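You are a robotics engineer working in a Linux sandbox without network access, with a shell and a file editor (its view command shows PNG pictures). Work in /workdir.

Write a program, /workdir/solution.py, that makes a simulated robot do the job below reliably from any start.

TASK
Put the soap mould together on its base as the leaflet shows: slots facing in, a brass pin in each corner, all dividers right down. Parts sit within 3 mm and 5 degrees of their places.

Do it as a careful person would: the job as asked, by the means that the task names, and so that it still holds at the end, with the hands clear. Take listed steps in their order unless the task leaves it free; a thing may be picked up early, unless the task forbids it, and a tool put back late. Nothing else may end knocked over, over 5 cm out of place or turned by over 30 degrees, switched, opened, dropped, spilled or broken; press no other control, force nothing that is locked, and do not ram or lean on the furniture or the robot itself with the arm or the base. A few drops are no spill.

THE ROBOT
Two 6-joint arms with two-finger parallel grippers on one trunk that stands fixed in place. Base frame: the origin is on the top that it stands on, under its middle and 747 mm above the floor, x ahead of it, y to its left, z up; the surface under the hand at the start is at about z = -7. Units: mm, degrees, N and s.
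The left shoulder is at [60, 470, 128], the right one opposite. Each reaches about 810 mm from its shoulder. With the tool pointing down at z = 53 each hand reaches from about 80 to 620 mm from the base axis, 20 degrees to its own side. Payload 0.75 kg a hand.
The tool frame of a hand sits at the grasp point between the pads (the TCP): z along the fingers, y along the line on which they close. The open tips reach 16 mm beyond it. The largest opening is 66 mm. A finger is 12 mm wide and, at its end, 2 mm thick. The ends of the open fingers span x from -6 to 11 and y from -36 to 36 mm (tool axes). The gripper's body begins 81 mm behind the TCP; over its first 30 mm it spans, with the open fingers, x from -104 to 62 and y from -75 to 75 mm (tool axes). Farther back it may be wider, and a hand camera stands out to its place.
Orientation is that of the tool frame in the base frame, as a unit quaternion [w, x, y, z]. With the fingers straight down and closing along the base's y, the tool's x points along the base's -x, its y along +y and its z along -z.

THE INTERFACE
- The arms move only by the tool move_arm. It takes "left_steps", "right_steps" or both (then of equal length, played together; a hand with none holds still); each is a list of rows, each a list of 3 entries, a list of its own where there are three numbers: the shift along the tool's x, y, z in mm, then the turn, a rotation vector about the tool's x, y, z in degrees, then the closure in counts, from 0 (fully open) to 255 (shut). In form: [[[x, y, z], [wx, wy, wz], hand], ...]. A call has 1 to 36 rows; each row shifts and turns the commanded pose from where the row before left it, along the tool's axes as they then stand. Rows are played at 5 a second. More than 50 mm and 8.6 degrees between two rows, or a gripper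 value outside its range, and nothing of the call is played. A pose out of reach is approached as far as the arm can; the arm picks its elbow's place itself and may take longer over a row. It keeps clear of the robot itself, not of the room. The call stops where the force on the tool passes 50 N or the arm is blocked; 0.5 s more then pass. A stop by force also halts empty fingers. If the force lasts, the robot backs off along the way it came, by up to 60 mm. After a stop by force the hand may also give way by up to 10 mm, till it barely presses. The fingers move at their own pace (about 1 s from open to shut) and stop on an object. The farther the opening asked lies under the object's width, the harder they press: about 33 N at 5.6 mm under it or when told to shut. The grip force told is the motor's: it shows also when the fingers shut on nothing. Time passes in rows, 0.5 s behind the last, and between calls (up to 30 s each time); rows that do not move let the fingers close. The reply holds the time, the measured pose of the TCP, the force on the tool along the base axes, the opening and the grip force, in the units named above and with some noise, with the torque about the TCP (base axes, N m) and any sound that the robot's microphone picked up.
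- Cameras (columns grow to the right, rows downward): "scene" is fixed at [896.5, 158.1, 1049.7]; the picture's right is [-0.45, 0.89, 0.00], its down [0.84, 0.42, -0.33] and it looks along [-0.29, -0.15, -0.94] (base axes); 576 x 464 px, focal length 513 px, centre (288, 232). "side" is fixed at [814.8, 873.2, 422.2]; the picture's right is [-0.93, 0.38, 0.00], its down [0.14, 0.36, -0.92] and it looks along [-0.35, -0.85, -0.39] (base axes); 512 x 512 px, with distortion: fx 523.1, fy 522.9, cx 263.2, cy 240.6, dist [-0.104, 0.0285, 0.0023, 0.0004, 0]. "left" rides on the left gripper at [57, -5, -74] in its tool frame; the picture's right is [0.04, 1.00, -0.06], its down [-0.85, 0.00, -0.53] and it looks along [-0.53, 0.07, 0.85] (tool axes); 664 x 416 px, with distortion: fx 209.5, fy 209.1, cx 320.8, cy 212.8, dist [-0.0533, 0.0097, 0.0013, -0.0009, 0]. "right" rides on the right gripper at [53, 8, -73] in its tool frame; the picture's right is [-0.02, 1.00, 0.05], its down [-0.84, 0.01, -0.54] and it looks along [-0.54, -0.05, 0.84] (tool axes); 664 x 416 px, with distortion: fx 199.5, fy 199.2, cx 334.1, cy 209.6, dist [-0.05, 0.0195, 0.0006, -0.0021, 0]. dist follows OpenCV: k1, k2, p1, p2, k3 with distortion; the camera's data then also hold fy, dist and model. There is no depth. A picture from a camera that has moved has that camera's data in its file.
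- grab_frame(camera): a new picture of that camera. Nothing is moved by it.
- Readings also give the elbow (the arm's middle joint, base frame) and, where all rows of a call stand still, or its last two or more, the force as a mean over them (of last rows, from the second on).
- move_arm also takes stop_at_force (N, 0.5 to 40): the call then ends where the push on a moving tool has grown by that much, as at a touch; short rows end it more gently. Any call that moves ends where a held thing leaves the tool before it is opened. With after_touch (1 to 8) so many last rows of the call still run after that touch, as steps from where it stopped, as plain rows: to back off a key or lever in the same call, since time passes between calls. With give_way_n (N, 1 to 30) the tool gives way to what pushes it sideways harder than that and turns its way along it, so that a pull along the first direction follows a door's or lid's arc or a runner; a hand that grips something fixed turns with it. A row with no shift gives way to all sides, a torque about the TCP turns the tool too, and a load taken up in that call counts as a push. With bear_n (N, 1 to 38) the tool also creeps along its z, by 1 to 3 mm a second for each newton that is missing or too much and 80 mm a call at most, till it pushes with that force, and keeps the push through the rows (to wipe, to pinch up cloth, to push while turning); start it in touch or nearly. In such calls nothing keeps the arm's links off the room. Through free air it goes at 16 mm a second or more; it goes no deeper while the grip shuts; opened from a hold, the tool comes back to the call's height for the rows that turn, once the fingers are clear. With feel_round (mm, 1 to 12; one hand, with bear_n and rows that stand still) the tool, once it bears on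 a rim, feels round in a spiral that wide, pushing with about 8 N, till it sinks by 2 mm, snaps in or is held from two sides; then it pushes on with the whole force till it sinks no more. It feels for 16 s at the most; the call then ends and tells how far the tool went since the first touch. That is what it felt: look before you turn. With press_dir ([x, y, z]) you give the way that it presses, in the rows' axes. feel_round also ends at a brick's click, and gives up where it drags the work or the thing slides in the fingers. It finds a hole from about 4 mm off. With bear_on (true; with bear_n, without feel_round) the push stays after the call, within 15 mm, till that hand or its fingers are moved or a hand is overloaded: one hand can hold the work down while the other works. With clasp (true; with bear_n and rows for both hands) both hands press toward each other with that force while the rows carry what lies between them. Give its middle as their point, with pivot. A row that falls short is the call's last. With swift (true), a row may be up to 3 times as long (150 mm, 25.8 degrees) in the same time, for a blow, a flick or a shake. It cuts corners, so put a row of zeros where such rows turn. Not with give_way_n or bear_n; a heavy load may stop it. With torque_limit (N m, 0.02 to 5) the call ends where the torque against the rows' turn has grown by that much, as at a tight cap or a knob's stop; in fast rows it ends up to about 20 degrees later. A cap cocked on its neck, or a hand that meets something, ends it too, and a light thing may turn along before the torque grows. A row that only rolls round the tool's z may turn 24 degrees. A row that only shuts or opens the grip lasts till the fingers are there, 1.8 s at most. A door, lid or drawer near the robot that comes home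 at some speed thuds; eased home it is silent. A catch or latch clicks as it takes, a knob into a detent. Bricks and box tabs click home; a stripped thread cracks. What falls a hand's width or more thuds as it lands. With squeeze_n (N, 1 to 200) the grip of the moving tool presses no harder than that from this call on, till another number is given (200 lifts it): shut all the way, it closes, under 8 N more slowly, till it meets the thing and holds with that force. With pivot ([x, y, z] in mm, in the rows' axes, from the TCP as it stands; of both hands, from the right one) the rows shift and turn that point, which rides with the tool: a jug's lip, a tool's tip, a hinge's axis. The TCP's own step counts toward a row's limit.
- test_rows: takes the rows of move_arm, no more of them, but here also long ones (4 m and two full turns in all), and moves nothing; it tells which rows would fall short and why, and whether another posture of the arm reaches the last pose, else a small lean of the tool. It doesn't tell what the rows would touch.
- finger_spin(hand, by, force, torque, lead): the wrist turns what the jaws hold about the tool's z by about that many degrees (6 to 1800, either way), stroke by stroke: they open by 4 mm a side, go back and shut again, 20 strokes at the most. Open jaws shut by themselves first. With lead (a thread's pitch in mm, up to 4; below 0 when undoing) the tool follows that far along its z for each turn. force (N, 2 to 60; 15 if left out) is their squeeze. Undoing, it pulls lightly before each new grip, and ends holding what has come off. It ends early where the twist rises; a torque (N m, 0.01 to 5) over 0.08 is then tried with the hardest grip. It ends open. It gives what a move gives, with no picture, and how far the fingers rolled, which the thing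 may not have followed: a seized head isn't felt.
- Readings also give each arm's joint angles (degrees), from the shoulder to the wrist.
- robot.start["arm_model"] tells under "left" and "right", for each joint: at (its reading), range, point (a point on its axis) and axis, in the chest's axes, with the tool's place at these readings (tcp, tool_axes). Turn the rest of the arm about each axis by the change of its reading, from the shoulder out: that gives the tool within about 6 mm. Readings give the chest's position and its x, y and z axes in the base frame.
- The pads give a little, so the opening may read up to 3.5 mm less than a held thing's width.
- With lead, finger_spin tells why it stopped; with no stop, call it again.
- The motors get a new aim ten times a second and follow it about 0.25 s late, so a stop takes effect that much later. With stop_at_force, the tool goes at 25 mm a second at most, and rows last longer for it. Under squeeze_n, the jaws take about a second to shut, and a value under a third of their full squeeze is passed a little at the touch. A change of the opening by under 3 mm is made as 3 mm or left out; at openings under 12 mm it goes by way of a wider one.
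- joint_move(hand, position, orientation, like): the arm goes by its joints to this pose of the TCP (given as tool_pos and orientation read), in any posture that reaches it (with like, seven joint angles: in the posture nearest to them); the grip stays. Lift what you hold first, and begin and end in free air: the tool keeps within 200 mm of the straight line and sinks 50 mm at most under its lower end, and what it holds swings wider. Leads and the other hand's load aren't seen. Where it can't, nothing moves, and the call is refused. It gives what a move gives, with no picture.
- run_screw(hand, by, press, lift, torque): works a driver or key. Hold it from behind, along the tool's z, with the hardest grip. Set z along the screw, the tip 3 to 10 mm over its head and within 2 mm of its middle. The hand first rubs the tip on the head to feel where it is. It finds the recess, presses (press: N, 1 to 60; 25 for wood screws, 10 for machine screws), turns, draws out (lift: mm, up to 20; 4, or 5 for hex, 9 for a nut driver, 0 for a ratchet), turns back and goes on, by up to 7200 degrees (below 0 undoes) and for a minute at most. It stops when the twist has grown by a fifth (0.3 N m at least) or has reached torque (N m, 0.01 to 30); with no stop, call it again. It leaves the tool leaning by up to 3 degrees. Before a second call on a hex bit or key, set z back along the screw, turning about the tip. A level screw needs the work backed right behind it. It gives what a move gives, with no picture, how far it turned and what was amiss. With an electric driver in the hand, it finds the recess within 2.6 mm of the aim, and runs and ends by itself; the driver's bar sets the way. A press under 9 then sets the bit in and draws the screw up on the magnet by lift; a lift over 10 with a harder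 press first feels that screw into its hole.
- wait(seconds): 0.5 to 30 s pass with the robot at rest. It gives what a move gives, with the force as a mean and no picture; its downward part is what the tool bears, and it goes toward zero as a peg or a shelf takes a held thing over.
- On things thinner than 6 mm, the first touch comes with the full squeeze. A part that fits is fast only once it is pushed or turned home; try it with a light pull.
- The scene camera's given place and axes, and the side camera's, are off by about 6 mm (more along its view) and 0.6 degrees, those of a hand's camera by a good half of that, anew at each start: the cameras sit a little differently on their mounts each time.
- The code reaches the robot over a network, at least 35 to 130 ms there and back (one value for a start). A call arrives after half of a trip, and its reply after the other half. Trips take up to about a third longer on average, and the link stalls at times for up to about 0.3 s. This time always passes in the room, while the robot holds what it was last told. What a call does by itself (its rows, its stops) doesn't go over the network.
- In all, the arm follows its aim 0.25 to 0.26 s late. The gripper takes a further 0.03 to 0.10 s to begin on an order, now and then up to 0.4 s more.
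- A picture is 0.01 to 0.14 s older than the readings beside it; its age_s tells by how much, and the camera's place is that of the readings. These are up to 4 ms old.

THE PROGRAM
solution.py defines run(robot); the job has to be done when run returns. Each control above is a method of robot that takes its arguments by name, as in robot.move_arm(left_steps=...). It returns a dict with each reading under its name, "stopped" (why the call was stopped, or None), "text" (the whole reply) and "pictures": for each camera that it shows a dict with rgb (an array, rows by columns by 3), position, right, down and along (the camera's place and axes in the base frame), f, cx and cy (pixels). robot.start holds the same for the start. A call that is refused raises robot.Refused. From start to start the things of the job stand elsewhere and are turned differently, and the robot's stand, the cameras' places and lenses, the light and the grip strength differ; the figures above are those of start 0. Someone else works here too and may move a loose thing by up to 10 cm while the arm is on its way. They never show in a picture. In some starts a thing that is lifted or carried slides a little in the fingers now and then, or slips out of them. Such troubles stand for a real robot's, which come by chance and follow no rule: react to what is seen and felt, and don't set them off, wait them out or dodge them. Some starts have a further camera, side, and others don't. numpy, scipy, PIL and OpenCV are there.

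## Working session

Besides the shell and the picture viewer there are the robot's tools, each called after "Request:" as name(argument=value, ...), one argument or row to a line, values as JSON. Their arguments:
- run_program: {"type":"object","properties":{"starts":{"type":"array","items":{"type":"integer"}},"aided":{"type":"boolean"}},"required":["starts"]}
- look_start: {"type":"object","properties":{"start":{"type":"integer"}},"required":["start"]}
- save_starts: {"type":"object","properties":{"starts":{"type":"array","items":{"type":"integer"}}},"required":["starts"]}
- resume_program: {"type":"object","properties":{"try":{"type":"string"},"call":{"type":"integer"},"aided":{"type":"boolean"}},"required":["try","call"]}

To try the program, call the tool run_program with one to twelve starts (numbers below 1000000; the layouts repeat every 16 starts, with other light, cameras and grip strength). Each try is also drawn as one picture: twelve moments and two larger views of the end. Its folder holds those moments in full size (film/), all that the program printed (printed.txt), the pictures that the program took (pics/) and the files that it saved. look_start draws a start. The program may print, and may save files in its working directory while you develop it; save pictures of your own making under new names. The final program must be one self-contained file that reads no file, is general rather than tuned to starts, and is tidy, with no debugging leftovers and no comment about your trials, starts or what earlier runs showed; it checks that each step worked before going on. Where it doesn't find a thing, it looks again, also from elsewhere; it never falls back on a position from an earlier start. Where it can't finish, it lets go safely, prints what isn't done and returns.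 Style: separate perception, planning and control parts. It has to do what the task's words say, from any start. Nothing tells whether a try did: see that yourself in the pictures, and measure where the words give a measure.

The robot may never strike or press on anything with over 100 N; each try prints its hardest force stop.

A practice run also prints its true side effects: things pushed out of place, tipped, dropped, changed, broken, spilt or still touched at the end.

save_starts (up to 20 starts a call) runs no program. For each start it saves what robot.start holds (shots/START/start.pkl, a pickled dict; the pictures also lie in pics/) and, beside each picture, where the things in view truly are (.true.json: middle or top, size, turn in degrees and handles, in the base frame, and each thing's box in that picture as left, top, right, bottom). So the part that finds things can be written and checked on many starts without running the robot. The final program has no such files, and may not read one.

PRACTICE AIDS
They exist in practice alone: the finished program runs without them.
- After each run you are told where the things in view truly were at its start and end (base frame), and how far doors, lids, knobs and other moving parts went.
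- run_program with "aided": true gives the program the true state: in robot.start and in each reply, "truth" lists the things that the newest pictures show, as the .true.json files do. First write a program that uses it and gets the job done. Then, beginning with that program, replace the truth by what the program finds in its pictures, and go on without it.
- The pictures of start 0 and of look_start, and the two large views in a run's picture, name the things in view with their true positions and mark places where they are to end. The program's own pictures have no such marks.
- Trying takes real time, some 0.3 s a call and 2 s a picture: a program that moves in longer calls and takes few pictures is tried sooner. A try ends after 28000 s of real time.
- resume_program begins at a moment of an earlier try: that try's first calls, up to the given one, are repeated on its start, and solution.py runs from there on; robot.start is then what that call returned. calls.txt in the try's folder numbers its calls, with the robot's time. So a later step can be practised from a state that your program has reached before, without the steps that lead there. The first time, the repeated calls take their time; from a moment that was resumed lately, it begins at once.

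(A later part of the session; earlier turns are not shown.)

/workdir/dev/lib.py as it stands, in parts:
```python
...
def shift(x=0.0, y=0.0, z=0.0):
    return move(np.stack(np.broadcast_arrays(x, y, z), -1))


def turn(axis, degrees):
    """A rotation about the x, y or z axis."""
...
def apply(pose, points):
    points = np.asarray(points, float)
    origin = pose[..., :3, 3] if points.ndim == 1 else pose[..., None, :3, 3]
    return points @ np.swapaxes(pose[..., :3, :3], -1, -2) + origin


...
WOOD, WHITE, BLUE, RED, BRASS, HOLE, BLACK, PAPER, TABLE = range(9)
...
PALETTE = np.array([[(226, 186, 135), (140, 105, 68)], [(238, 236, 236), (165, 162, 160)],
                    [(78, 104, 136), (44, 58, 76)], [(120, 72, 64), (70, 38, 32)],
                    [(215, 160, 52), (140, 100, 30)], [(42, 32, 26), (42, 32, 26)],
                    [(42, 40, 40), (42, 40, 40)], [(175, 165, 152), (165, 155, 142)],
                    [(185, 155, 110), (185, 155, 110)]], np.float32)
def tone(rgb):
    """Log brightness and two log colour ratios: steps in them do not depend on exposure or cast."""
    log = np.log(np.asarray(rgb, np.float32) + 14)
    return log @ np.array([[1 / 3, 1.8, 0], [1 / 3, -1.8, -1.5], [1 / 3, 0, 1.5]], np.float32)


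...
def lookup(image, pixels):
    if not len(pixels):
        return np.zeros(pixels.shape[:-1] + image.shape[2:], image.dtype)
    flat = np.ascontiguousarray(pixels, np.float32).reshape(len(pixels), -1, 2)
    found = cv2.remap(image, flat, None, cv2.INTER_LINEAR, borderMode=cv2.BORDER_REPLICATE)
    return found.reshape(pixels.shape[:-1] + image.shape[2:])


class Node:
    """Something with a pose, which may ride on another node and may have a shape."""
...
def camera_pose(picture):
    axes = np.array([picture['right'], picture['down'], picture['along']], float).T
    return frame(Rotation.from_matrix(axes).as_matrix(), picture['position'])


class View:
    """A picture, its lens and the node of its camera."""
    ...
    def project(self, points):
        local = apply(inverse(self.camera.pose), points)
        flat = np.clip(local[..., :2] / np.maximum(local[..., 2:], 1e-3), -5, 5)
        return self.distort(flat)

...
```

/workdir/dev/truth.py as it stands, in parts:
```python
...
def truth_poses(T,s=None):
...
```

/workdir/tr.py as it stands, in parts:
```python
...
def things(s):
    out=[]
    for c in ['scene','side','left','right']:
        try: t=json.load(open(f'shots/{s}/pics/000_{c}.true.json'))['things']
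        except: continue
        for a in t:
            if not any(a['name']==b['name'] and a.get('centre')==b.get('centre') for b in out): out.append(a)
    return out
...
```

```bash
cd /workdir && cat src/h_control.py dev/z_probe.py dev/util.py dev/truth.py dev/t_stands.py build.py
```

```text
# ======================================================================================================
# Control
# ======================================================================================================


class Trouble(Exception):
    """A step did not go as planned."""


class Arm:
    """One arm, steered joint by joint so that the joints' sag and friction can be made up for."""

    FRICTION = np.array([0.15, 0.51, 0.18, 0.14, 0.17, 0.2])
    STIFFNESS = np.array([2.0, 2.6, 4.5, 1.0, 2.4, 1.0]) * 1000

    def __init__(self, robot, side):
        self.robot, self.side = robot, side
        self.outward = 1 if side == 'left' else -1
        self.linkage = Linkage(np.add(robot.start['chest position'], (60, 470 * self.outward, 0.2)))
        self.tool = Node('hand', np.eye(4))
        self.offsets, self.load, self.opening = np.zeros(6), None, FULL_OPENING
        self.read(robot.start)
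        self.given_mount = self.mount = inverse(self.tool.pose) @ camera_pose(robot.start['pictures'][side])
        self.drift, self.way = np.zeros(6), np.zeros(6)
        self.command = self.aim(self.reading, 0)
        self.long_moves = 0

    @property
    def joints(self):
        return self.reading + self.offsets

    def aim(self, reading, way):
        """The command under which the joints, turning this way, come to rest at a reading."""
        frames = self.linkage.frames(reading)
        upper, fore, hand = np.diff([frames[k][:3, 3] @ frames[0][:3, 0] for k in (0, 2, 3, 5)]) / 1000
        lever = np.cross(frames[5][:3, 3] - frames[3][:3, 3], -UP) / 1000
        sag = np.array([0, 3.8 * upper + 2.8 * fore + 0.3 * hand, 1.5 * fore + 0.9 * hand,
                        1.8 * lever @ frames[3][:3, 2], 0.65 * lever @ frames[4][:3, 1], 0])
        return reading + self.drift - sag + way * (self.FRICTION + 0.4 * np.abs(sag))

    def read(self, reply):
        rotation = Rotation.from_quat(np.roll(reply[f'{self.side}_orientation'], -1)).as_matrix()
        pose = frame(rotation, reply[f'{self.side}_tool_pos'])
        told = np.delete(reply[f'{self.side}_joint angles'], 2) * np.where([1, 0, 0, 1, 0, 1], -self.outward, 1)
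        rough = self.linkage.tool(told)
        miss = np.r_[pose[:3, 3] - rough[:3, 3], to_twist(pose @ inverse(rough))[3:]]
        system = np.vstack([self.linkage.jacobian(told), 1.5 * np.eye(6)])
        self.reading = told + np.linalg.lstsq(system, np.r_[miss, np.zeros(6)], rcond=None)[0]
        self.width = reply[f'{self.side}_width']
        self.tool.pose = self.linkage.tool(self.joints)

    def calibrate(self, offsets, mount):
        self.offsets, self.mount = offsets, mount
        self.tool.pose = self.linkage.tool(self.joints)

    def play(self, commands, **options):
        """Sends joint commands as rows of tool steps."""
        closure = round(255 * (1 - self.opening / FULL_OPENING))
        rows = []
        for start, end in itertools.pairwise([self.command, *commands]):
            for count in itertools.count(2):
                poses = self.linkage.tool(np.linspace(start, end, count))
                steps = to_twist(inverse(poses[:-1]) @ poses[1:])
                if length(steps[:, :3]).max() < 49 and length(steps[:, 3:]).max() < 8.4:
                    break
            rows += [[step[:3], step[3:], closure] for step in steps.tolist()]
        self.command = commands[-1]
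        for first in range(0, len(rows), 36):
            reply = self.robot.move_arm(**{f'{self.side}_steps': rows[first:first + 36]}, **options)
            self.read(reply)
            if reply['stopped']:
                self.command, self.long_moves = self.aim(self.reading, 0), 0
                raise Trouble(f'the {self.side} arm stopped: {reply["stopped"]}')

    def follow(self, path, learning=0.35):
        """Runs along joint angles, one set a row, and learns from where the joints end up."""
        commands, driven, reached = [self.command], np.zeros(6, bool), self.reading
        for target in np.asarray(path) - self.offsets:
            going = np.abs(target - reached) > 0.02
            way = np.where(going, np.sign(target - reached), self.way)
            if len(commands) == 1 and (way != self.way).any():
                commands.append(np.where(way != self.way, self.aim(reached, 0.7 * way), self.command))
            self.way, driven, reached = way, driven | going, np.where(going, target, reached)
            commands.append(np.where(going, self.aim(target, way), commands[-1]))
        self.play(commands[1:])
        self.drift = self.drift + learning * driven * (self.command - self.aim(self.reading, self.way))

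    def travel(self, corners):
        """A long move through joint postures. The drift of the command is reckoned out afterwards."""
        path = []
        for start, end in itertools.pairwise([self.joints, *corners]):
            step = to_twist(inverse(self.linkage.tool(start)) @ self.linkage.tool(end))
            rows = max(length(step[:3]) / 32, length(step[3:]) / 6.5, np.abs(end - start).max() / 7.5)
            path += list(np.linspace(start, end, int(rows + 1.95))[1:])
        if path:
            before = path[-2] if len(path) > 1 else self.joints
            self.follow(path[:-1] + [before + share * (path[-1] - before) for share in (0.6, 0.9, 1)], 0)
        if len(path) > 3:
            self.drift = np.zeros(6)
            surprise = self.command - self.aim(self.reading, self.way)
            self.long_moves = 1 if np.abs(surprise[[0, 1, 2, 4]]).max() > 0.9 else self.long_moves + 1
            self.command = self.command - surprise / min(self.long_moves, 8)
            self.drift = 0.4 * (self.command - self.aim(self.reading, self.way))

    def slide(self, pose, pace=10.0, free=True):
        """A straight move of so many mm a row, ending gently."""
        step = to_twist(inverse(self.tool.pose) @ pose)
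        rows = int(max(length(step[:3]), 3 * length(step[3:])) / pace) + 1
        shares = np.r_[np.arange(1, rows), rows - 0.25, rows] / rows
        self.follow(self.linkage.joints(between(self.tool.pose, pose, shares)), 0.35 * free)

    def miss(self, pose):
        step = to_twist(inverse(self.tool.pose) @ pose)
        return max(length(step[:3]), 2 * length(step[3:]))

    def settle(self, pose, tolerance=0.4):
        """Goes to a pose in free air and corrects until it is there."""
        for _ in range(5):
            if self.miss(pose) < tolerance:
                break
            self.slide(pose)

    def press(self, forces):
        """Bears on what the tool touches with one force after the other, a row each, and relaxes."""
        torques = np.degrees(np.asarray(forces, float) @ self.linkage.jacobian(self.joints)[:3])
        self.play([self.aim(self.reading, np.clip(8 * twist, -1, 1)) + twist for twist in torques / self.STIFFNESS])
        self.relax()

    def relax(self):
        self.way = np.zeros(6)
        self.play([self.aim(self.reading, 0)])

    def grip(self, opening, squeeze=200):
        rows = 2 + int(abs(opening - self.width) / 13)
        self.opening = opening
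        self.play([self.command] * rows, squeeze_n=squeeze)
import sys,pickle,time; sys.path.insert(0,'/workdir/dev')
from truth import truth_poses
np.set_printoptions(precision=2,suppress=True,linewidth=200)
LOG=open('log.txt','w')
def log(*a): print(*a,file=LOG,flush=True)
def draw(o,name,sc=2):
    v=o.view; im=cv2.resize(v.rgb[...,::-1].astype(np.uint8),None,fx=sc,fy=sc,interpolation=cv2.INTER_CUBIC)
    if len(o):
        sp=o.support(); px,_=o.update()
        for p,s in zip(px,sp): cv2.circle(im,tuple(((p+.5)*sc*16-8).astype(int).tolist()),16,(0,255,0) if s>.5 else (255,0,255),-1,cv2.LINE_AA,4)
    cv2.imwrite(name,im)
def run(robot):
    arms=[Arm(robot,s) for s in('left','right')]; L,R=arms; w=World(); n=[0]; last={}
    for a in arms: a.travel([a.linkage.joints(parked(a))])
    r=robot.grab_frame(camera='scene'); s,B=truth_poses(r['truth']); w.resize(s)
    for k,P in B:
        if k=='pin' and P[2,2]<.95: continue
        w.add(k,P@shift(z=-2*s*(k=='base')))
    w.table=w.base.pose[2,3]-32*s
    if not w.of_kind(WALL_BOARD):
        W=w.of_kind(*WALLS); b=w.add(WALL_BOARD,frame(W[0].pose[:3,:3],np.mean([x.pose[:3,3] for x in W],0))); p=r['pictures']['scene']; v=View(p,Node('c',camera_pose(p)))
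        f=Freedom(v.camera,FIXED_CAMERA_SPREAD); o=Outline(v,w.bodies); search([o],f,16); refine([o],[f]); f=Freedom(b,[6,6,.1,.01,.01,2]); o=Outline(v,w.bodies); search([o],f,10); refine([o],[f])
    for b in w.of_kind(*SEATS): b.ride_on(w.of_kind(PIN_BOARD if b.kind in(PIN,CROSS_DIVIDER) else WALL_BOARD)[0])
    for lf in [a for a in r['truth'] if 'leaflet' in a['name']]: w.add(LEAFLET,shift(*lf['centre'][:2],w.table)@turn('z',lf['yaw'])@shift(0,-96,0))
    p=r['pictures']['scene']; fv=[View(p,Node('c',camera_pose(p)))]; views=[]
    def look(a):
        r=robot.grab_frame(camera=a.side); last['t']=r['truth']; return HandView(r['pictures'][a.side],a)
    ter=surroundings(w)
    for a,k in zip(arms,(PIN_BOARD,WALL_BOARD)):
        for tgt,d,c in((w.of_kind(k)[0].centre,250,3),(w.base.centre,230,6)):
            for i,T in enumerate(varied(a,viewpoints(a,tgt,d,ter),c)):
                a.opening=(66,66,20)[i%3]; a.travel(route(a,T,ter)); views.append(look(a)); log('view',a.joints,'miss',round(a.miss(T),1),'lead',a.lead)
        a.travel(route(a,parked(a),ter))
    c=Calibration(w,arms,fv,views); log('cal',c.run(),c.values)
    for b in w.of_kind(*WALLS):
        sc=[]
        for f in(0,1):
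            os_=[Outline(v,w.bodies,[b]) for v in views[9:12]]; refine(os_,[Freedom(b,[2,2,.3,.2,.2,1])]); sc.append(np.mean(np.concatenate([o.support() for o in os_]))); b.pose=b.pose@turn('z',180)
        log('slots',sc)
        if sc[1]>sc[0]: b.pose=b.pose@turn('z',180)
    for i,v in enumerate(fv+views): draw(Outline(v,w.bodies),f'cal{i:02d}.jpg',1)
    def fit(a,tag,*fs):
        v=look(a); fs=[Freedom(b,sp,ax) for b,sp,ax in fs]
        refine([Outline(v,w.bodies,spacing=3)],fs,(5,3.5,2.5)); o=Outline(v,w.bodies,spacing=3); cov=refine([o],fs); sp=o.support(); n[0]+=1; draw(o,f'o{n[0]:02d}_{tag}.jpg')
        for i,f in enumerate(fs): log('  fit',n[0],tag,f.node.kind,f.twist,'sd',np.sqrt(np.diag(cov))[6*i:6*i+6],'sup',sp[o.of(f.node)].mean().round(2),o.of(f.node).sum())
    def truth(): return [(t['name'],t['centre'],t['yaw'],t['tilt']) for t in last['t'] if length(np.array(t['centre'][:2])-w.base.centre[:2])<170]
    BS=[3,3,.7,.15,.15,1]
    def drag(a):
        u,fl,le=combinations(np.arange(-60,61,20),(0,180),(0,)); s=w.scale
        G=np.concatenate([turn('z',k*90)@shift(0,(88.5,135.5)[k%2]*s,0)@pinch(u,7,le,fl) for k in range(4)]); T=w.base.pose@G
        cost=reach(a,T,30)+np.abs(np.cross(unit(w.base.centre-a.linkage.shoulder),T[:,:3,3]-w.base.centre)[:,2])/20+np.abs(a.linkage.joints(T)[:,5])/500; g=G[cost.argmin()]; log('drag cost',cost.min())
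        if not np.isfinite(cost.min()): return
        a.opening=22; a.travel(route(a,shift(z=30)@w.base.pose@g,surroundings(w))); fit(a,'rim',(w.base,BS,None)); T=w.base.pose@g
        a.settle(shift(z=10)@T); a.slide(T,4,False); log(' down',a.tool.pose[:3,3]-T[:3,3]); a.press([(0,0,-2)]*3); log(' pressed',a.tool.pose[:3,3]-T[:3,3]); a.grip(0); log(' width',a.width,a.tool.pose[:3,3]-T[:3,3]); fit(a,'rimgrip',(w.base,BS,None))
        d=np.r_[unit((a.linkage.shoulder-w.base.centre)[:2]*[1,.3])*40,0]; T0=a.tool.pose; a.slide(move(d)@T0,5,False); log(' dragged',d,a.tool.pose[:3,3]-T0[:3,3],a.width); a.relax(); w.base.pose=move((a.tool.pose[:3,3]-T0[:3,3])*[1,1,0])@w.base.pose; a.grip(22); a.slide(shift(z=50)@a.tool.pose)
        v=look(a); f=Freedom(w.base,[10,10,.5,.1,.1,5]); search([Outline(v,w.bodies)],f,48); log(' search',f.twist); fit(a,'dragged',(w.base,BS,None)); log(truth())
    def put(a,kind,seat):
        s=w.scale; S=shift(*np.array(seat[:3])*s)@turn('z',seat[3])
        spots={LONG_WALL:[(0,28),(45,28),(-45,28)],SHORT_WALL:[(13,29),(-13,29),(40,29),(-40,29)],LONG_DIVIDER:[(0,27),(45,27),(-45,27)],CROSS_DIVIDER:[(0,49),(38,30),(-38,30)],PIN:[(0,HEAD_MIDDLE)]}[kind]
        k,le,fl=combinations(range(len(spots)),np.arange(-50,51,10),(0,180)); u,h=(np.array(spots)*s)[k].T; G=pinch(u,h,le,fl); cam=angle_between((G@a.mount)[:,:3,2],-UP)
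        gc=(le/45)**2+(u/45)**2+((cam/60)**2 if kind!=PIN else 3*(cam<20)); V=turn('z',np.arange(0,360,30) if kind==PIN else [0,180] if kind in DIVIDERS else [0])
        th={PIN:18.2}.get(kind,16 if kind in WALLS else 4)*s; best=None
        for b in w.of_kind(kind):
            if b.parent is w.base: continue
            ter=surroundings(w,b); Tp=b.pose@V[:,None]@G; Tq=w.base.pose@S@V[:,None]@G
            cp=reach(a,Tp)+ter.crowding(Tp,th+16); cq=reach(a,Tq)+ter.crowding(Tq,th+10); tot=cp.min(0)+cq.min(0)+gc; g=tot.argmin()
            if best is None or tot[g]<best[0]: best=(tot[g],b,g,V[cp[:,g].argmin()],V[cq[:,g].argmin()],ter)
        if best is None or not np.isfinite(best[0]): log('SKIP',kind,seat); return
        c,b,g,Vp,Vq,ter=best; b.pose=b.pose@Vp; S=S@Vq; log('PUT',kind,seat,'cost',round(c,2),u[g],le[g],fl[g],cam[g]); g=G[g]
        a.opening=th+16; a.travel(route(a,shift(z=45)@b.pose@g,ter)); fit(a,'pre',(b.parent,BS,None),(b,[2,2,.3,1,1 if kind==PIN else .2,1],None))
        T=b.pose@g; a.settle(shift(z=28)@T,.6); a.slide(T,8); a.settle(T,.8); log(' at grasp',to_twist(inverse(T)@a.tool.pose)); a.grip(0); log(' width',a.width,th,to_twist(inverse(T)@a.tool.pose))
        b.ride_on(a.tool); a.load=b; held=lambda:(b,[1.5,.7,1.5,1,2,1],a.tool.pose@move(PAD)); fit(a,'grip',held())
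        a.slide(shift(z=LIFT)@a.tool.pose); fit(a,'lift',held()); log(' inhand',to_twist(b.local@g))
        goal=lambda z:w.base.pose@S@shift(0,-1.0*(kind in WALLS),z)@inverse(b.local)
        a.travel(route(a,goal(LIFT),ter)); fit(a,'over',(w.base,BS,None),held())
        entry={LONG_WALL:7.3,SHORT_WALL:22.5,PIN:57.3}.get(kind,41)*s
        rel=lambda:to_twist(inverse(w.base.pose@S)@b.pose)
        a.settle(goal(LIFT)); a.slide(goal(entry+5)); a.settle(goal(entry+3)); fit(a,'hover',(w.base,BS,None),held()); a.settle(goal(entry+2),.3); log(' hover',rel(),entry)
        for z in np.r_[np.arange(entry-4,2,-8),0]:
            a.slide(goal(z),3,False); log('  z',round(z,1),rel(),a.width)
            if rel()[2]>z+5: break
        fit(a,'down',(w.base,BS,None),held()); log(' down',rel())
        a.press([(0,0,-f) for f in(2,4,6,6)]); log(' pressed',rel()); fit(a,'pressed',(w.base,BS,None),held()); log(' pressed',rel())
        a.grip(th+10); b.ride_on(w.base); a.load=None; a.slide(shift(z=50)@a.tool.pose); fit(a,'after',(w.base,BS,None),(b,[1.5,1.5,2,2,2,1],None)); log(' after',rel(),truth())
    drag(R)
    for a,kind in((R,LONG_WALL),(R,SHORT_WALL),(R,LONG_DIVIDER),(L,PIN),(L,CROSS_DIVIDER)):
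        for seat in SEATS[kind]:
            try: put(a,kind,seat)
            except Trouble as e: log('TROUBLE',e); return
        if kind in(LONG_DIVIDER,CROSS_DIVIDER): a.travel(route(a,parked(a),surroundings(w)))
from lib import *
np.set_printoptions(precision=2,suppress=True,linewidth=200)
def overlay(o,sc=1):
    v=o.view; im=cv2.resize(v.rgb[...,::-1].astype(np.uint8),None,fx=sc,fy=sc,interpolation=cv2.INTER_CUBIC)
    if len(o):
        sp=o.support(); px,_=o.update()
        for p,s in zip(px,sp): cv2.circle(im,tuple(((p+.5)*sc*16-8).astype(int).tolist()),14,(0,255,0) if s>.5 else (255,0,255),-1,cv2.LINE_AA,4)
    return im
def sheet(ims,cols,out='/workdir/v/a.png',sc=1):
    H=max(i.shape[0] for i in ims);W=max(i.shape[1] for i in ims)
    ims=[cv2.copyMakeBorder(i,0,H-i.shape[0],0,W-i.shape[1],0) for i in ims]
    while len(ims)%cols: ims.append(ims[0]*0)
    cv2.imwrite(out,cv2.resize(np.vstack([np.hstack(ims[i:i+cols]) for i in range(0,len(ims),cols)]),None,fx=sc,fy=sc,interpolation=cv2.INTER_AREA))
import sys; sys.path.insert(0,'/workdir'); sys.path.insert(0,'/workdir/src')
from a_geometry import *
from tr import things
KIND={'soap mould base':'base','long mould wall':'long wall','short mould wall':'short wall','long divider':'long divider','cross divider':'cross divider','brass corner pin':'pin','divider board':'pin board','mould wall board':'wall board'}
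def truth_poses(T,s=None):
    if s is None: s=[a for a in T if a['name']=='soap mould base'][0]['size'][0]/300
    out=[]
    for a in T:
        k=KIND.get(a['name'])
        if not k: continue
        cz={'base':-14,'long wall':23,'short wall':23,'long divider':20.5,'cross divider':29.5,'pin':35.5,'pin board':8,'wall board':1}[k]
        yaw=a['yaw']-(90 if 'board' in k else 0)
        R=turn('z',yaw)
        if k=='pin': R=R@turn('y',a['tilt'])
        out.append((k,shift(*a['centre'])@R@shift(0,0,-cz*s)))
    return s,out
from util import *
import lib,pickle,time,sys
from truth import truth_poses,things
ex=lib.examine; sc=[]
def examine(*a): r=ex(*a); sc.append(round(float(r),2)); return r
lib.examine=examine
ims=[]
for st in map(int,sys.argv[1:]):
    d=pickle.load(open(f'shots/{st}/start.pkl','rb')); T=things(st); s,B=truth_poses(T); t=time.time()
    views=[View(p,Node('c',camera_pose(p))) for p in [d['pictures']['scene']]]; w=World(); w.table=-6
    best=max((face_spots(views,postures(BASE,k)[0],w.table,1)[0][0],k) for k in np.arange(.9,1.11,.025)); w.resize(best[1]); print(st,'s',round(best[1],3),round(s,3),end=' ')
    for k in (BASE,WALL_BOARD,PIN_BOARD,LEAFLET):
        sc.clear(); f=find(k,1,views,w); tr=[P for kk,P in B if kk==k]+[shift(*a['centre'])@turn('z',a['yaw'])@shift(0,-96,0) for a in T if 'leaflet' in a['name'] and k==LEAFLET]
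        print('|',k[:4],sc[-2:],(np.r_[(inverse(tr[0])@f[0].pose)[:2,3],wrap(heading(f[0].pose)-heading(tr[0]),360 if k in(PIN_BOARD,LEAFLET) else 180)].round().astype(int) if tr else '?') if f else 'NONE',end=' ')
    print(round(time.time()-t,1)); ims.append(overlay(Outline(views[0],w.bodies)))
sheet(ims,4,sc=.8)
import glob,sys
# build.py [extra files]: concatenates src/*.py (+ dev add-ons) into solution.py; lib.py always holds the plain program
plain='\n'.join(open(f).read() for f in sorted(glob.glob('/workdir/src/*.py')))
open('/workdir/dev/lib.py','w').write(plain)
open('/workdir/solution.py','w').write('\n'.join([plain]+[open(f).read() for f in sys.argv[1:]]))
```

View /workdir/start0/pics/000_scene.png

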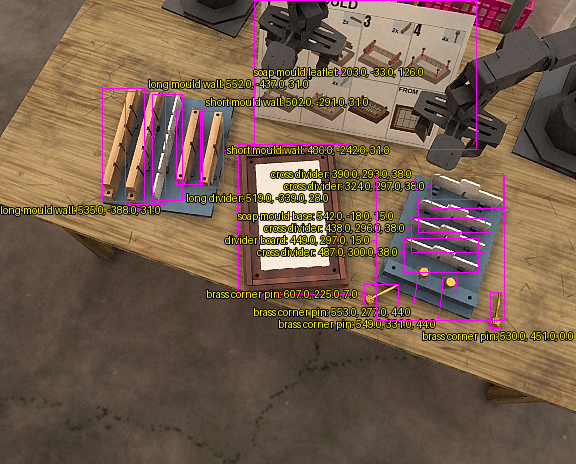

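```bash
cd /workdir && ls runs/010_start3/ | tr '\n' ' ' && cat mont.py crop.py tr.py && grep -n -A14 "PUT pin\|PUT cross" runs/010_start3/log.txt | cut -c1-220 | head -60
```

```text
cal00.jpg cal01.jpg cal02.jpg cal03.jpg cal04.jpg cal05.jpg cal06.jpg cal07.jpg cal08.jpg cal09.jpg cal10.jpg cal11.jpg cal12.jpg cal13.jpg cal14.jpg cal15.jpg cal16.jpg cal17.jpg cal18.jpg calls.txt film film.png log.txt o01_rim.jpg o02_rimgrip.jpg o03_dragged.jpg o04_pre.jpg o05_grip.jpg o06_lift.jpg o07_over.jpg o08_hover.jpg o09_down.jpg o10_pressed.jpg o11_after.jpg o12_pre.jpg o13_grip.jpg o14_lift.jpg o15_over.jpg o16_hover.jpg o17_down.jpg o18_pressed.jpg o19_after.jpg o20_pre.jpg o21_grip.jpg o22_lift.jpg o23_over.jpg o24_hover.jpg o25_down.jpg o26_pressed.jpg o27_after.jpg o28_pre.jpg o29_grip.jpg o30_lift.jpg o31_over.jpg o32_hover.jpg o33_down.jpg o34_pressed.jpg o35_after.jpg o36_pre.jpg o37_grip.jpg o38_lift.jpg o39_over.jpg o40_hover.jpg o41_down.jpg o42_pressed.jpg o43_after.jpg o44_pre.jpg o45_grip.jpg o46_lift.jpg o47_over.jpg o48_hover.jpg o49_down.jpg o50_pressed.jpg o51_after.jpg pics printed.txt solution.py import sys,cv2,numpy as np
out=sys.argv[1]; cols=int(sys.argv[2]); sc=float(sys.argv[3]); fs=sys.argv[4:]
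ims=[]
for f in fs:
    im=cv2.imread(f); im=cv2.resize(im,None,fx=sc,fy=sc,interpolation=cv2.INTER_CUBIC if sc>1 else cv2.INTER_AREA)
    cv2.putText(im,'/'.join(f.split('/')[-3:]).replace('/pics',''),(5,15),0,0.45,(0,255,255),1); ims.append(im)
H=max(i.shape[0] for i in ims);W=max(i.shape[1] for i in ims)
ims=[cv2.copyMakeBorder(i,0,H-i.shape[0],0,W-i.shape[1],0) for i in ims]
while len(ims)%cols: ims.append(ims[0]*0)
cv2.imwrite(out,np.vstack([np.hstack(ims[i:i+cols]) for i in range(0,len(ims),cols)]))
import sys,cv2,numpy as np
# crop.py out scale cols file:x0,y0,x1,y1 ...
out=sys.argv[1]; sc=float(sys.argv[2]); cols=int(sys.argv[3]); ims=[]
for a in sys.argv[4:]:
    f,b=a.split(':'); x0,y0,x1,y1=map(int,b.split(','))
    ims.append(cv2.resize(cv2.imread(f)[y0:y1,x0:x1],None,fx=sc,fy=sc,interpolation=cv2.INTER_CUBIC))
H=max(i.shape[0] for i in ims);W=max(i.shape[1] for i in ims)
ims=[cv2.copyMakeBorder(i,0,H-i.shape[0],0,W-i.shape[1],0) for i in ims]
while len(ims)%cols: ims.append(ims[0]*0)
cv2.imwrite(out,np.vstack([np.hstack(ims[i:i+cols]) for i in range(0,len(ims),cols)]))
import json,glob,sys,pickle
def things(s):
    out=[]
    for c in ['scene','side','left','right']:
        try: t=json.load(open(f'shots/{s}/pics/000_{c}.true.json'))['things']
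        except: continue
        for a in t:
            if not any(a['name']==b['name'] and a.get('centre')==b.get('centre') for b in out): out.append(a)
    return out
if __name__=='__main__':
  for s in sys.argv[1:]:
    d=pickle.load(open(f'shots/{s}/start.pkl','rb'))
    print('==',s,d['left_tool_pos'],d['right_tool_pos'],list(d['pictures']),d['pictures']['scene']['position'],d['pictures']['scene']['f'])
    for a in sorted(things(s),key=lambda a:a['name']):
        print(a['name'][:11],*[int(v) for v in a['centre']],'|',*[int(v) for v in a['size']],'|',int(a['yaw']),a['tilt'],end=' ; ')
    print()
114:PUT pin (121, -74, -11.299999999999997, 0) cost 0.8 0.0 0 0 32.01348372941579
115-  fit 28 pre pin board [ 0.3   1.24 -1.25 -0.26  0.38  0.06] sd [0.06 0.07 0.1  0.08 0.06 0.05] sup 0.72 193
116-  fit 28 pre pin [ 2.64  0.96  0.04 -0.09  0.25 -0.05] sd [0.51 0.47 0.3  0.93 0.98 1.  ] sup 0.47 36
117- at grasp [-1.02  0.85  0.4  -0.08 -0.18 -0.02]
118- width 15.7 17.14167285841924 [-2.03  0.86  0.61 -0.08 -0.4   0.01]
119-  fit 29 grip pin [ 0.38 -0.03  0.12  0.03  0.05  0.01] sd [0.6  0.35 1.4  0.96 1.99 1.  ] sup 0.15 23
120-  fit 30 lift pin [2.9  0.81 0.95 0.22 0.21 0.08] sd [0.52 0.23 1.32 0.89 1.96 0.99] sup 0.33 34
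121- inhand [ 5.27 -0.03  0.44  0.34  0.66  0.09]
122-  fit 31 over base [-3.88  2.34 -1.94  0.27 -0.15 -0.4 ] sd [0.17 0.13 0.27 0.12 0.1  0.08] sup 0.31 606
123-  fit 31 over pin [ 0.39  0.35 -0.63  0.96  0.02  0.09] sd [0.48 0.24 1.34 0.81 1.97 0.99] sup 0.41 33
124-  fit 32 hover base [-0.03 -0.34 -0.03  0.19 -0.   -0.18] sd [0.15 0.12 0.24 0.12 0.1  0.07] sup 0.3 676
125-  fit 32 hover pin [ 0.04  0.01 -0.17  0.36  0.1   0.01] sd [0.48 0.22 1.35 0.56 1.97 0.99] sup 0.53 33
126- hover [-0.19 -0.53 55.88 -0.07  0.15 -0.09] 53.96801399930894
127-  z 50.0 [ 0.01  2.7  55.83  0.7  -0.36 -0.14] 15.5
128-  fit 33 down base [-2.38 -0.15 -1.74  0.12 -0.28 -0.09] sd [0.15 0.13 0.21 0.13 0.09 0.07] sup 0.29 719
--
141:PUT cross divider (np.float64(22.6), 0, 5.0, 90) cost 1.34 0.0 -40 180 7.993570277624368
142-  fit 36 pre pin board [ 0.08 -0.41  0.78  0.14  0.06 -0.06] sd [0.11 0.09 0.13 0.08 0.06 0.06] sup 0.83 407
143-  fit 36 pre cross divider [-0.16 -0.21  0.03  0.17  0.   -0.02] sd [0.48 0.18 0.29 0.44 0.2  0.13] sup 0.99 145
144- at grasp [ 3.25 -1.75 -2.28  0.41  0.53  0.3 ]
145- width 2.7 3.7674006282240096 [ 3.27 -1.55 -2.5   0.24  0.62  0.46]
146-  fit 37 grip cross divider [-0.27 -1.22  0.31  0.88  0.01  0.79] sd [1.06 0.14 0.58 0.47 1.24 0.39] sup 0.97 74
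147-  fit 38 lift cross divider [ 0.06  0.02 -0.03  0.16 -0.01 -0.15] sd [0.55 0.13 0.49 0.45 0.69 0.38] sup 0.67 99
148- inhand [-3.51  0.42  2.77  0.8  -0.61  0.18]
149-  fit 39 over base [ 3.   -4.05 -1.76  0.3  -0.12  1.63] sd [0.14 0.13 0.18 0.13 0.14 0.09] sup 0.64 116
150-  fit 39 over cross divider [-0.05  0.05  0.03 -0.01  0.04 -0.17] sd [0.63 0.18 0.5  0.59 0.78 0.5 ] sup 0.85 59
151-  fit 40 hover base [-2.03 -1.43  2.42  0.34  0.05  0.14] sd [0.15 0.1  0.13 0.12 0.13 0.09] sup 0.52 142
152-  fit 40 hover cross divider [-0.02 -0.01 -0.02 -0.02  0.04 -0.04] sd [1.1  0.22 0.62 0.69 1.27 0.6 ] sup 0.89 52
153- hover [ 0.61  0.19 42.07  0.1  -0.24 -0.02] 38.615856439296095
154-  z 34.6 [-1.2  -1.09 33.76 -0.11  0.11 -0.06] 2.7
155-  z 26.6 [-0.24 -0.84 29.35  0.2   0.19 -0.19] 2.7
--
170:PUT cross divider (np.float64(67.80000000000001), 0, 5.0, 90) cost 0.25 0.0 -10 180 22.014190407565692
171-  fit 44 pre pin board [ 0.79 -1.1  -0.68  0.13  0.27  0.3 ] sd [0.07 0.06 0.12 0.08 0.05 0.05] sup 0.9 422
172-  fit 44 pre cross divider [ 0.5   1.02  0.03 -0.34  0.   -0.82] sd [0.28 0.19 0.29 0.51 0.2  0.14] sup 0.97 89
173- at grasp [ 0.56 -0.31 -0.23 -0.04 -0.36 -0.05]
174- width 2.7 3.7674006282240096 [ 0.47 -0.44 -0.14  0.04 -0.42 -0.03]
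175-  fit 45 grip cross divider [-0.   -0.08 -0.01 -0.15 -0.07  0.02] sd [0.74 0.11 1.08 0.55 0.81 0.14] sup 0.89 72
176-  fit 46 lift cross divider [ 0.07 -0.04 -0.04  0.   -0.1  -0.09] sd [0.85 0.11 1.27 0.54 1.08 0.14] sup 0.91 72
177- inhand [-0.37  0.3   0.07 -0.19  0.24 -0.03]
178-  fit 47 over base [-0.05  0.59  0.87  0.14  0.35 -0.13] sd [0.07 0.07 0.14 0.09 0.08 0.04] sup 0.61 302
179-  fit 47 over cross divider [ 0.    0.   -0.01 -0.   -0.02 -0.03] sd [0.6  0.18 1.08 0.96 0.83 0.2 ] sup 0.91 46
180-  fit 48 hover base [-0.05 -0.26  0.11 -0.07  0.13  0.03] sd [0.06 0.07 0.11 0.09 0.07 0.04] sup 0.57 271
181-  fit 48 hover cross divider [-0.   -0.01 -0.03  0.02  0.06 -0.  ] sd [0.56 0.18 1.1  0.96 0.85 0.2 ] sup 0.89 46
182- hover [-0.11  0.36 40.25  0.12 -0.01 -0.11] 38.615856439296095
183-  z 34.6 [ 0.45 -0.94 34.73 -0.06  0.09 -0.3 ] 2.7
184-  z 26.6 [ 1.47 -0.76 28.49 -0.02 -0.15 -0.38] 2.7
```

```bash
cd /workdir && python mont.py a 2 0.7 runs/010_start3/o28*.jpg runs/010_start3/o30*.jpg runs/010_start3/o32*.jpg runs/010_start3/o35*.jpg; ls v | head -50
```

```text
P.json
a.png
b.png
geo.pkl
geo2.pkl
k.txt
m.png
m2.png
s0.png
s0s.png
sc0.png
sc12.png
sc6.pngTraceback (most recent call last):
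  File "/workdir/mont.py", line 10, in <module>
    cv2.imwrite(out,np.vstack([np.hstack(ims[i:i+cols]) for i in range(0,len(ims),cols)]))
    ~~~~~~~~~~~^^^^^^^^^^^^^^^^^^^^^^^^^^^^^^^^^^^^^^^^^^^^^^^^^^^^^^^^^^^^^^^^^^^^^^^^^^^
cv2.error: OpenCV(4.12.0) /io/opencv/modules/imgcodecs/src/loadsave.cpp:1051: error: (-2:Unspecified error) could not find a writer for the specified extension in function 'imwrite_'
```

```bash
cd /workdir && python mont.py v/a.png 2 0.7 runs/010_start3/o28*.jpg runs/010_start3/o30*.jpg runs/010_start3/o32*.jpg runs/010_start3/o48*.jpg
```

```text
(no output)
```

View /workdir/v/a.png

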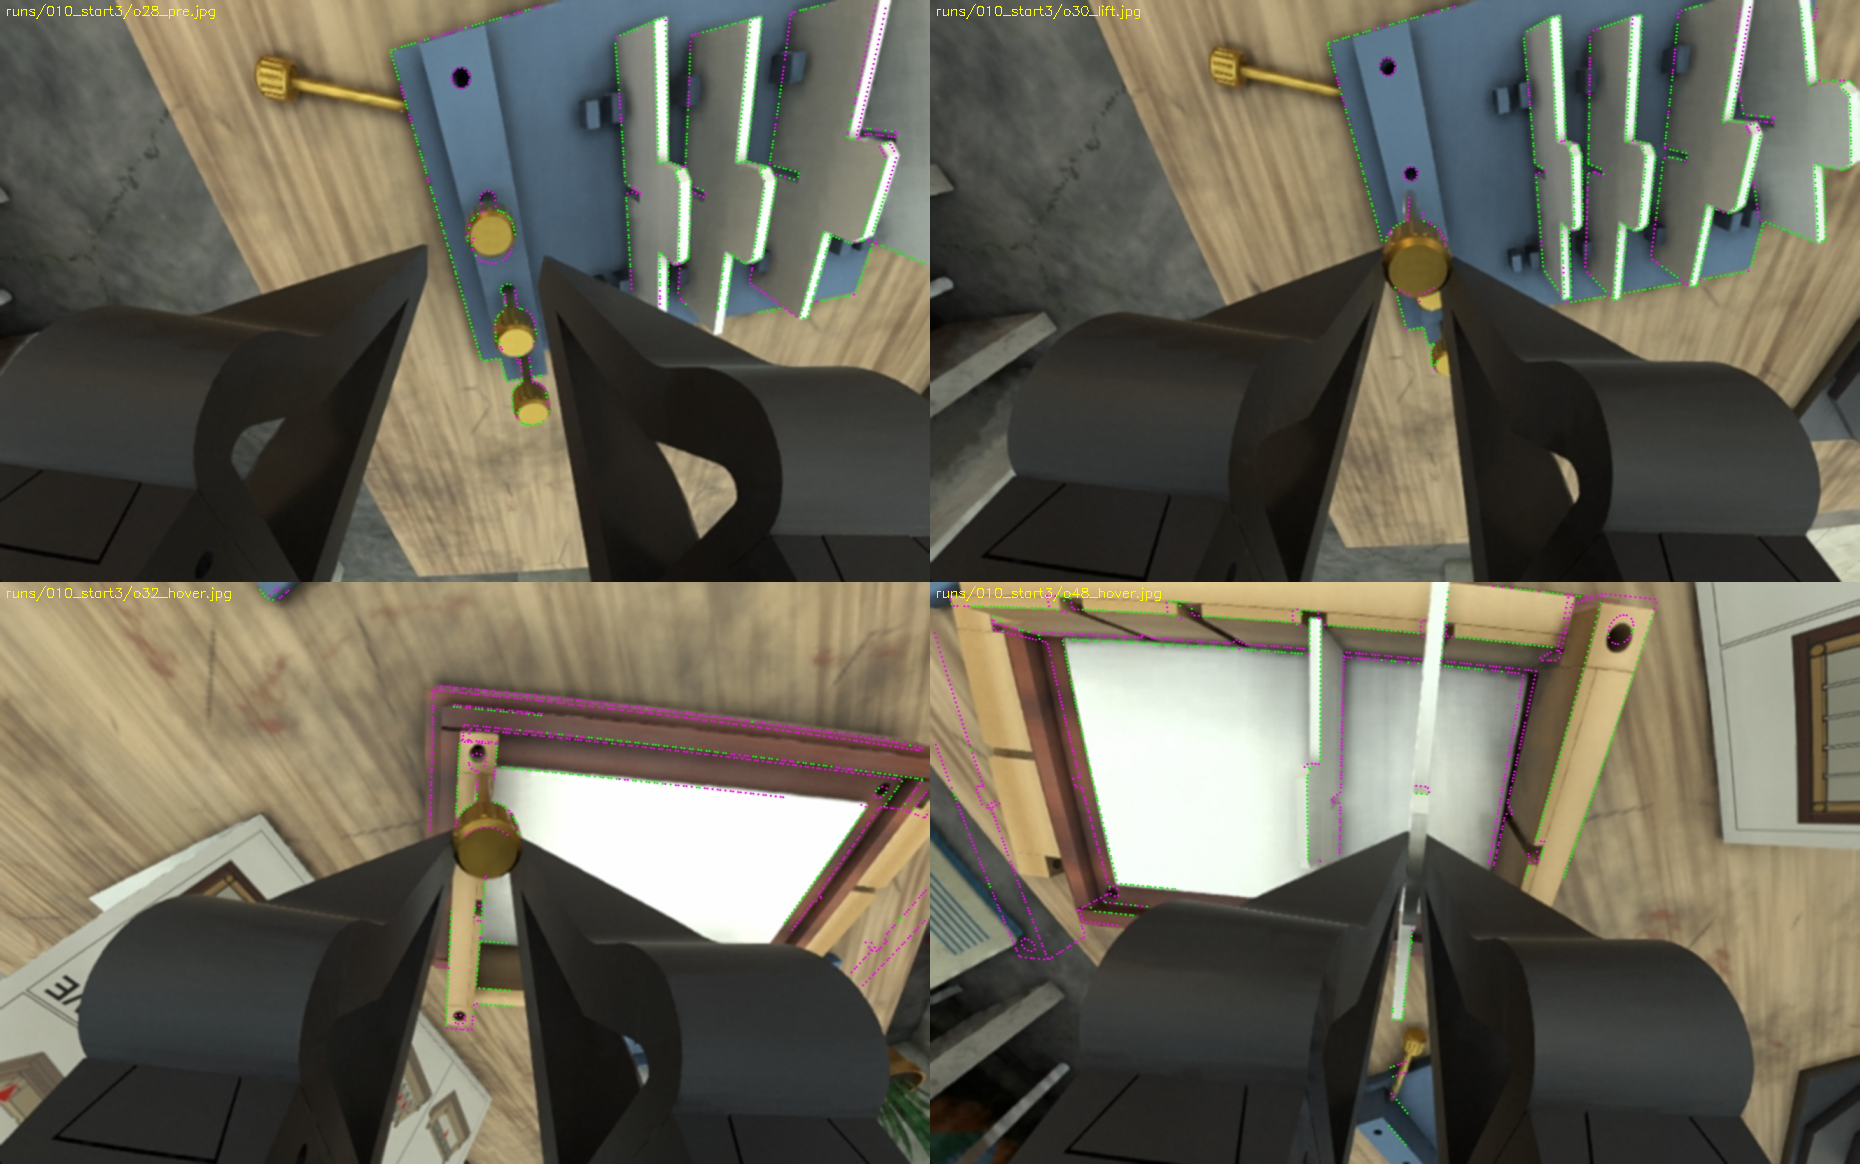

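```bash
cd /workdir && python build.py && cat > dev/t_leaf.py <<'EOF'
from util import *
import lib,pickle,sys
from truth import truth_poses,things
for st in range(0,56):
    try: d=pickle.load(open(f'shots/{st}/start.pkl','rb'))
    except: continue
    T=things(st); p=d['pictures']['scene']; v=View(p,Node('c',camera_pose(p))); s,B=truth_poses(T); tab=[P for k,P in B if k=='base'][0][2,3]-34*s
    L=[a for a in T if 'leaflet' in a['name']]
    if not L: continue
    P=shift(*L[0]['centre'][:2],tab)@turn('z',L[0]['yaw'])@shift(0,-86,0)@turn('x',63)
    pts=np.array([(x,y,0) for x in np.linspace(-195,195,14) for y in (12,20)]+[(x,y,0) for x in (-198,198) for y in np.linspace(20,200,8)])
    print(st,L[0]['centre'][:2],L[0]['yaw'],np.median(lookup(v.tone,v.project(apply(P,pts))),0)-tone(PALETTE[PAPER,0]),end=' | ' if st%2==0 else '\n')
EOF
PYTHONPATH=dev python dev/t_leaf.py; PYTHONPATH=dev python dev/t_stands.py 23 24 25 30 >/dev/null
```

```text
Traceback (most recent call last):
  File "/workdir/dev/t_leaf.py", line 1, in <module>
    from util import *
  File "/workdir/dev/util.py", line 1, in <module>
    from lib import *
  File "/workdir/dev/lib.py", line 11, in <module>
    import cv2
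ModuleNotFoundError: No module named 'cv2'
Traceback (most recent call last):
  File "/workdir/dev/t_stands.py", line 1, in <module>
    from util import *
  File "/workdir/dev/util.py", line 1, in <module>
    from lib import *
  File "/workdir/dev/lib.py", line 11, in <module>
    import cv2
ModuleNotFoundError: No module named 'cv2'
```

View /workdir/v/a.png

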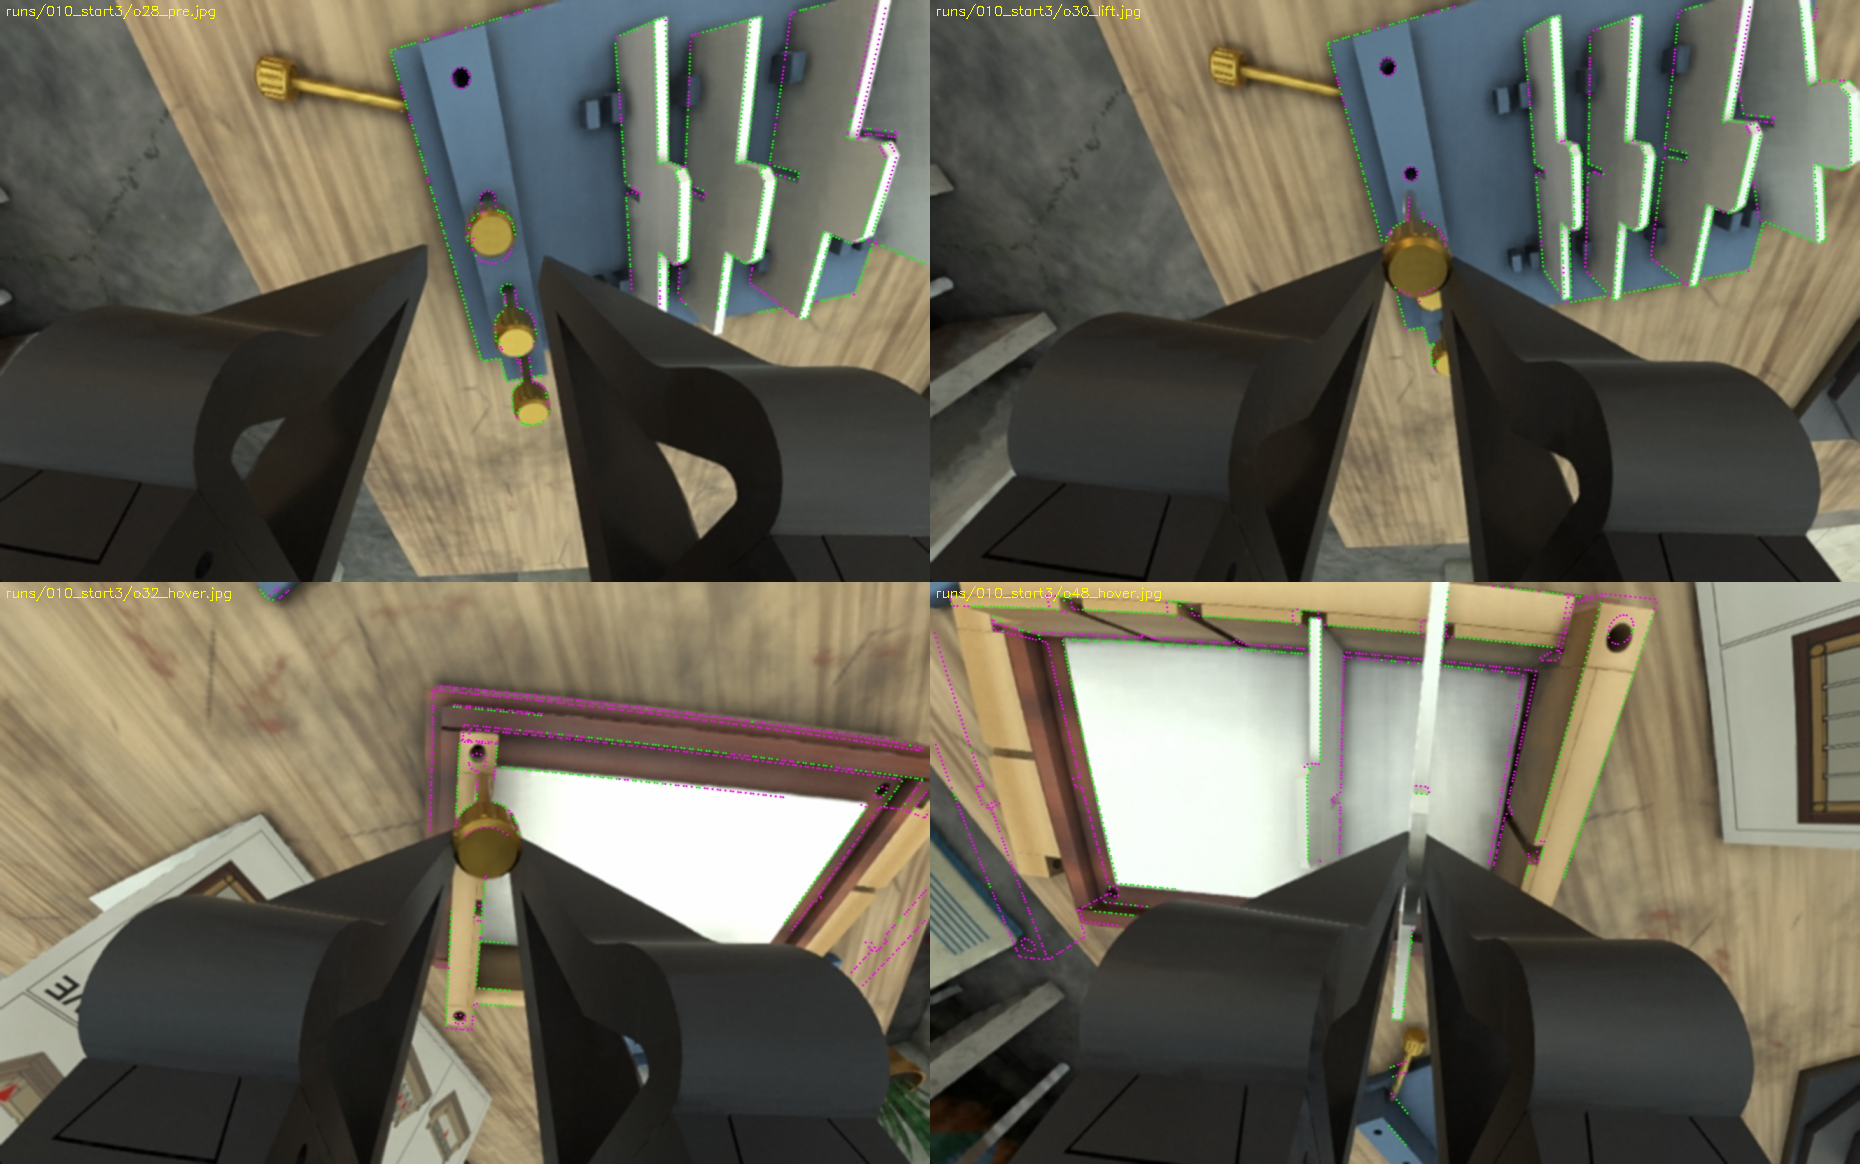

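```bash
cd /workdir && python dev/t_leaf.py | cut -c1-150; python dev/t_stands.py 23 24 25 30 >/dev/null
```

```text
0 [203.0, -33.0] 104.0 [-0.09  0.13 -0.09] | 1 [208.0, -8.0] 79.0 [ 0.01 -0.06 -0.02]
2 [182.0, 5.0] 71.0 [-0.53  0.12  0.06] | 4 [164.0, -91.0] 85.0 [-0.2  -0.02  0.09] | 5 [177.0, -1.0] 90.0 [-0.33 -0.05 -0.09]
7 [199.0, 23.0] 106.0 [-0.03  0.06  0.1 ]
8 [173.0, 63.0] 94.0 [-0.13 -0.07 -0.11] | 9 [187.0, -29.0] 86.0 [-0.33  0.03  0.06]
10 [180.0, -60.0] 75.0 [-0.01  0.05 -0.03] | 11 [193.0, -84.0] 79.0 [-0.35  0.06  0.03]
12 [181.0, -44.0] 95.0 [-0.08 -0.05 -0.  ] | 13 [178.0, 20.0] 78.0 [-0.25  0.02  0.1 ]
15 [175.0, 36.0] 91.0 [-0.05  0.01 -0.  ]
16 [203.0, -33.0] 104.0 [-0.07 -0.01  0.09] | 17 [208.0, -8.0] 79.0 [0.03 0.04 0.01]
18 [182.0, 5.0] 71.0 [ 0.04  0.04 -0.03] | 19 [178.0, -103.0] 94.0 [-0.06  0.08  0.06]
20 [164.0, -91.0] 85.0 [-0.06  0.03  0.02] | 21 [177.0, -1.0] 90.0 [-0.1   0.02 -0.06]
22 [159.0, -53.0] 81.0 [-0.01  0.06 -0.08] | 23 [199.0, 23.0] 106.0 [-0.6  -0.02  0.1 ]
24 [173.0, 63.0] 94.0 [-0.    0.23 -0.07] | 25 [187.0, -29.0] 86.0 [0.04 0.01 0.01]
26 [180.0, -60.0] 75.0 [ 0.1  -0.03  0.09] | 27 [193.0, -84.0] 79.0 [-0.07  0.13 -0.01]
29 [178.0, 20.0] 78.0 [ 0.08 -0.02  0.08]
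30 [250.0, -297.0] 126.0 [-0.15  0.1  -0.09] | 31 [175.0, 36.0] 91.0 [-0.12 -0.04 -0.02]
32 [203.0, -33.0] 104.0 [0.05 0.04 0.13] | 33 [208.0, -8.0] 79.0 [-0.08  0.02  0.13]
34 [182.0, 5.0] 71.0 [-0.02 -0.1  -0.02] | 35 [178.0, -103.0] 94.0 [-0.23 -0.03 -0.12]
36 [164.0, -91.0] 85.0 [-0.08  0.09  0.09] | 37 [177.0, -1.0] 90.0 [-0.24  0.06  0.05]
38 [159.0, -53.0] 81.0 [-0.15 -0.04  0.17] | 39 [199.0, 23.0] 106.0 [ 0.13 -0.03  0.  ]
41 [187.0, -29.0] 86.0 [-0.06 -0.06  0.01]
42 [180.0, -60.0] 75.0 [ 0.08 -0.01  0.16] | 43 [193.0, -84.0] 79.0 [ 0.01 -0.02 -0.02]
44 [181.0, -44.0] 95.0 [-0.02 -0.05  0.08] | 45 [178.0, 20.0] 78.0 [0.01 0.16 0.05]
47 [175.0, 36.0] 91.0 [ 0.08  0.11 -0.07]
48 [203.0, -33.0] 104.0 [ 0.19  0.07 -0.02] | 49 [208.0, -8.0] 79.0 [-0.03 -0.07 -0.02]
50 [182.0, 5.0] 71.0 [-0.04 -0.09  0.05] | 51 [178.0, -103.0] 94.0 [ 0.08  0.11 -0.01]
52 [164.0, -91.0] 85.0 [-0.33  0.02  0.07] | 53 [177.0, -1.0] 90.0 [0.01 0.02 0.1 ]
54 [159.0, -53.0] 81.0 [-0.13 -0.02 -0.  ] | 55 [199.0, 23.0] 106.0 [-0.02  0.03 -0.02]
```

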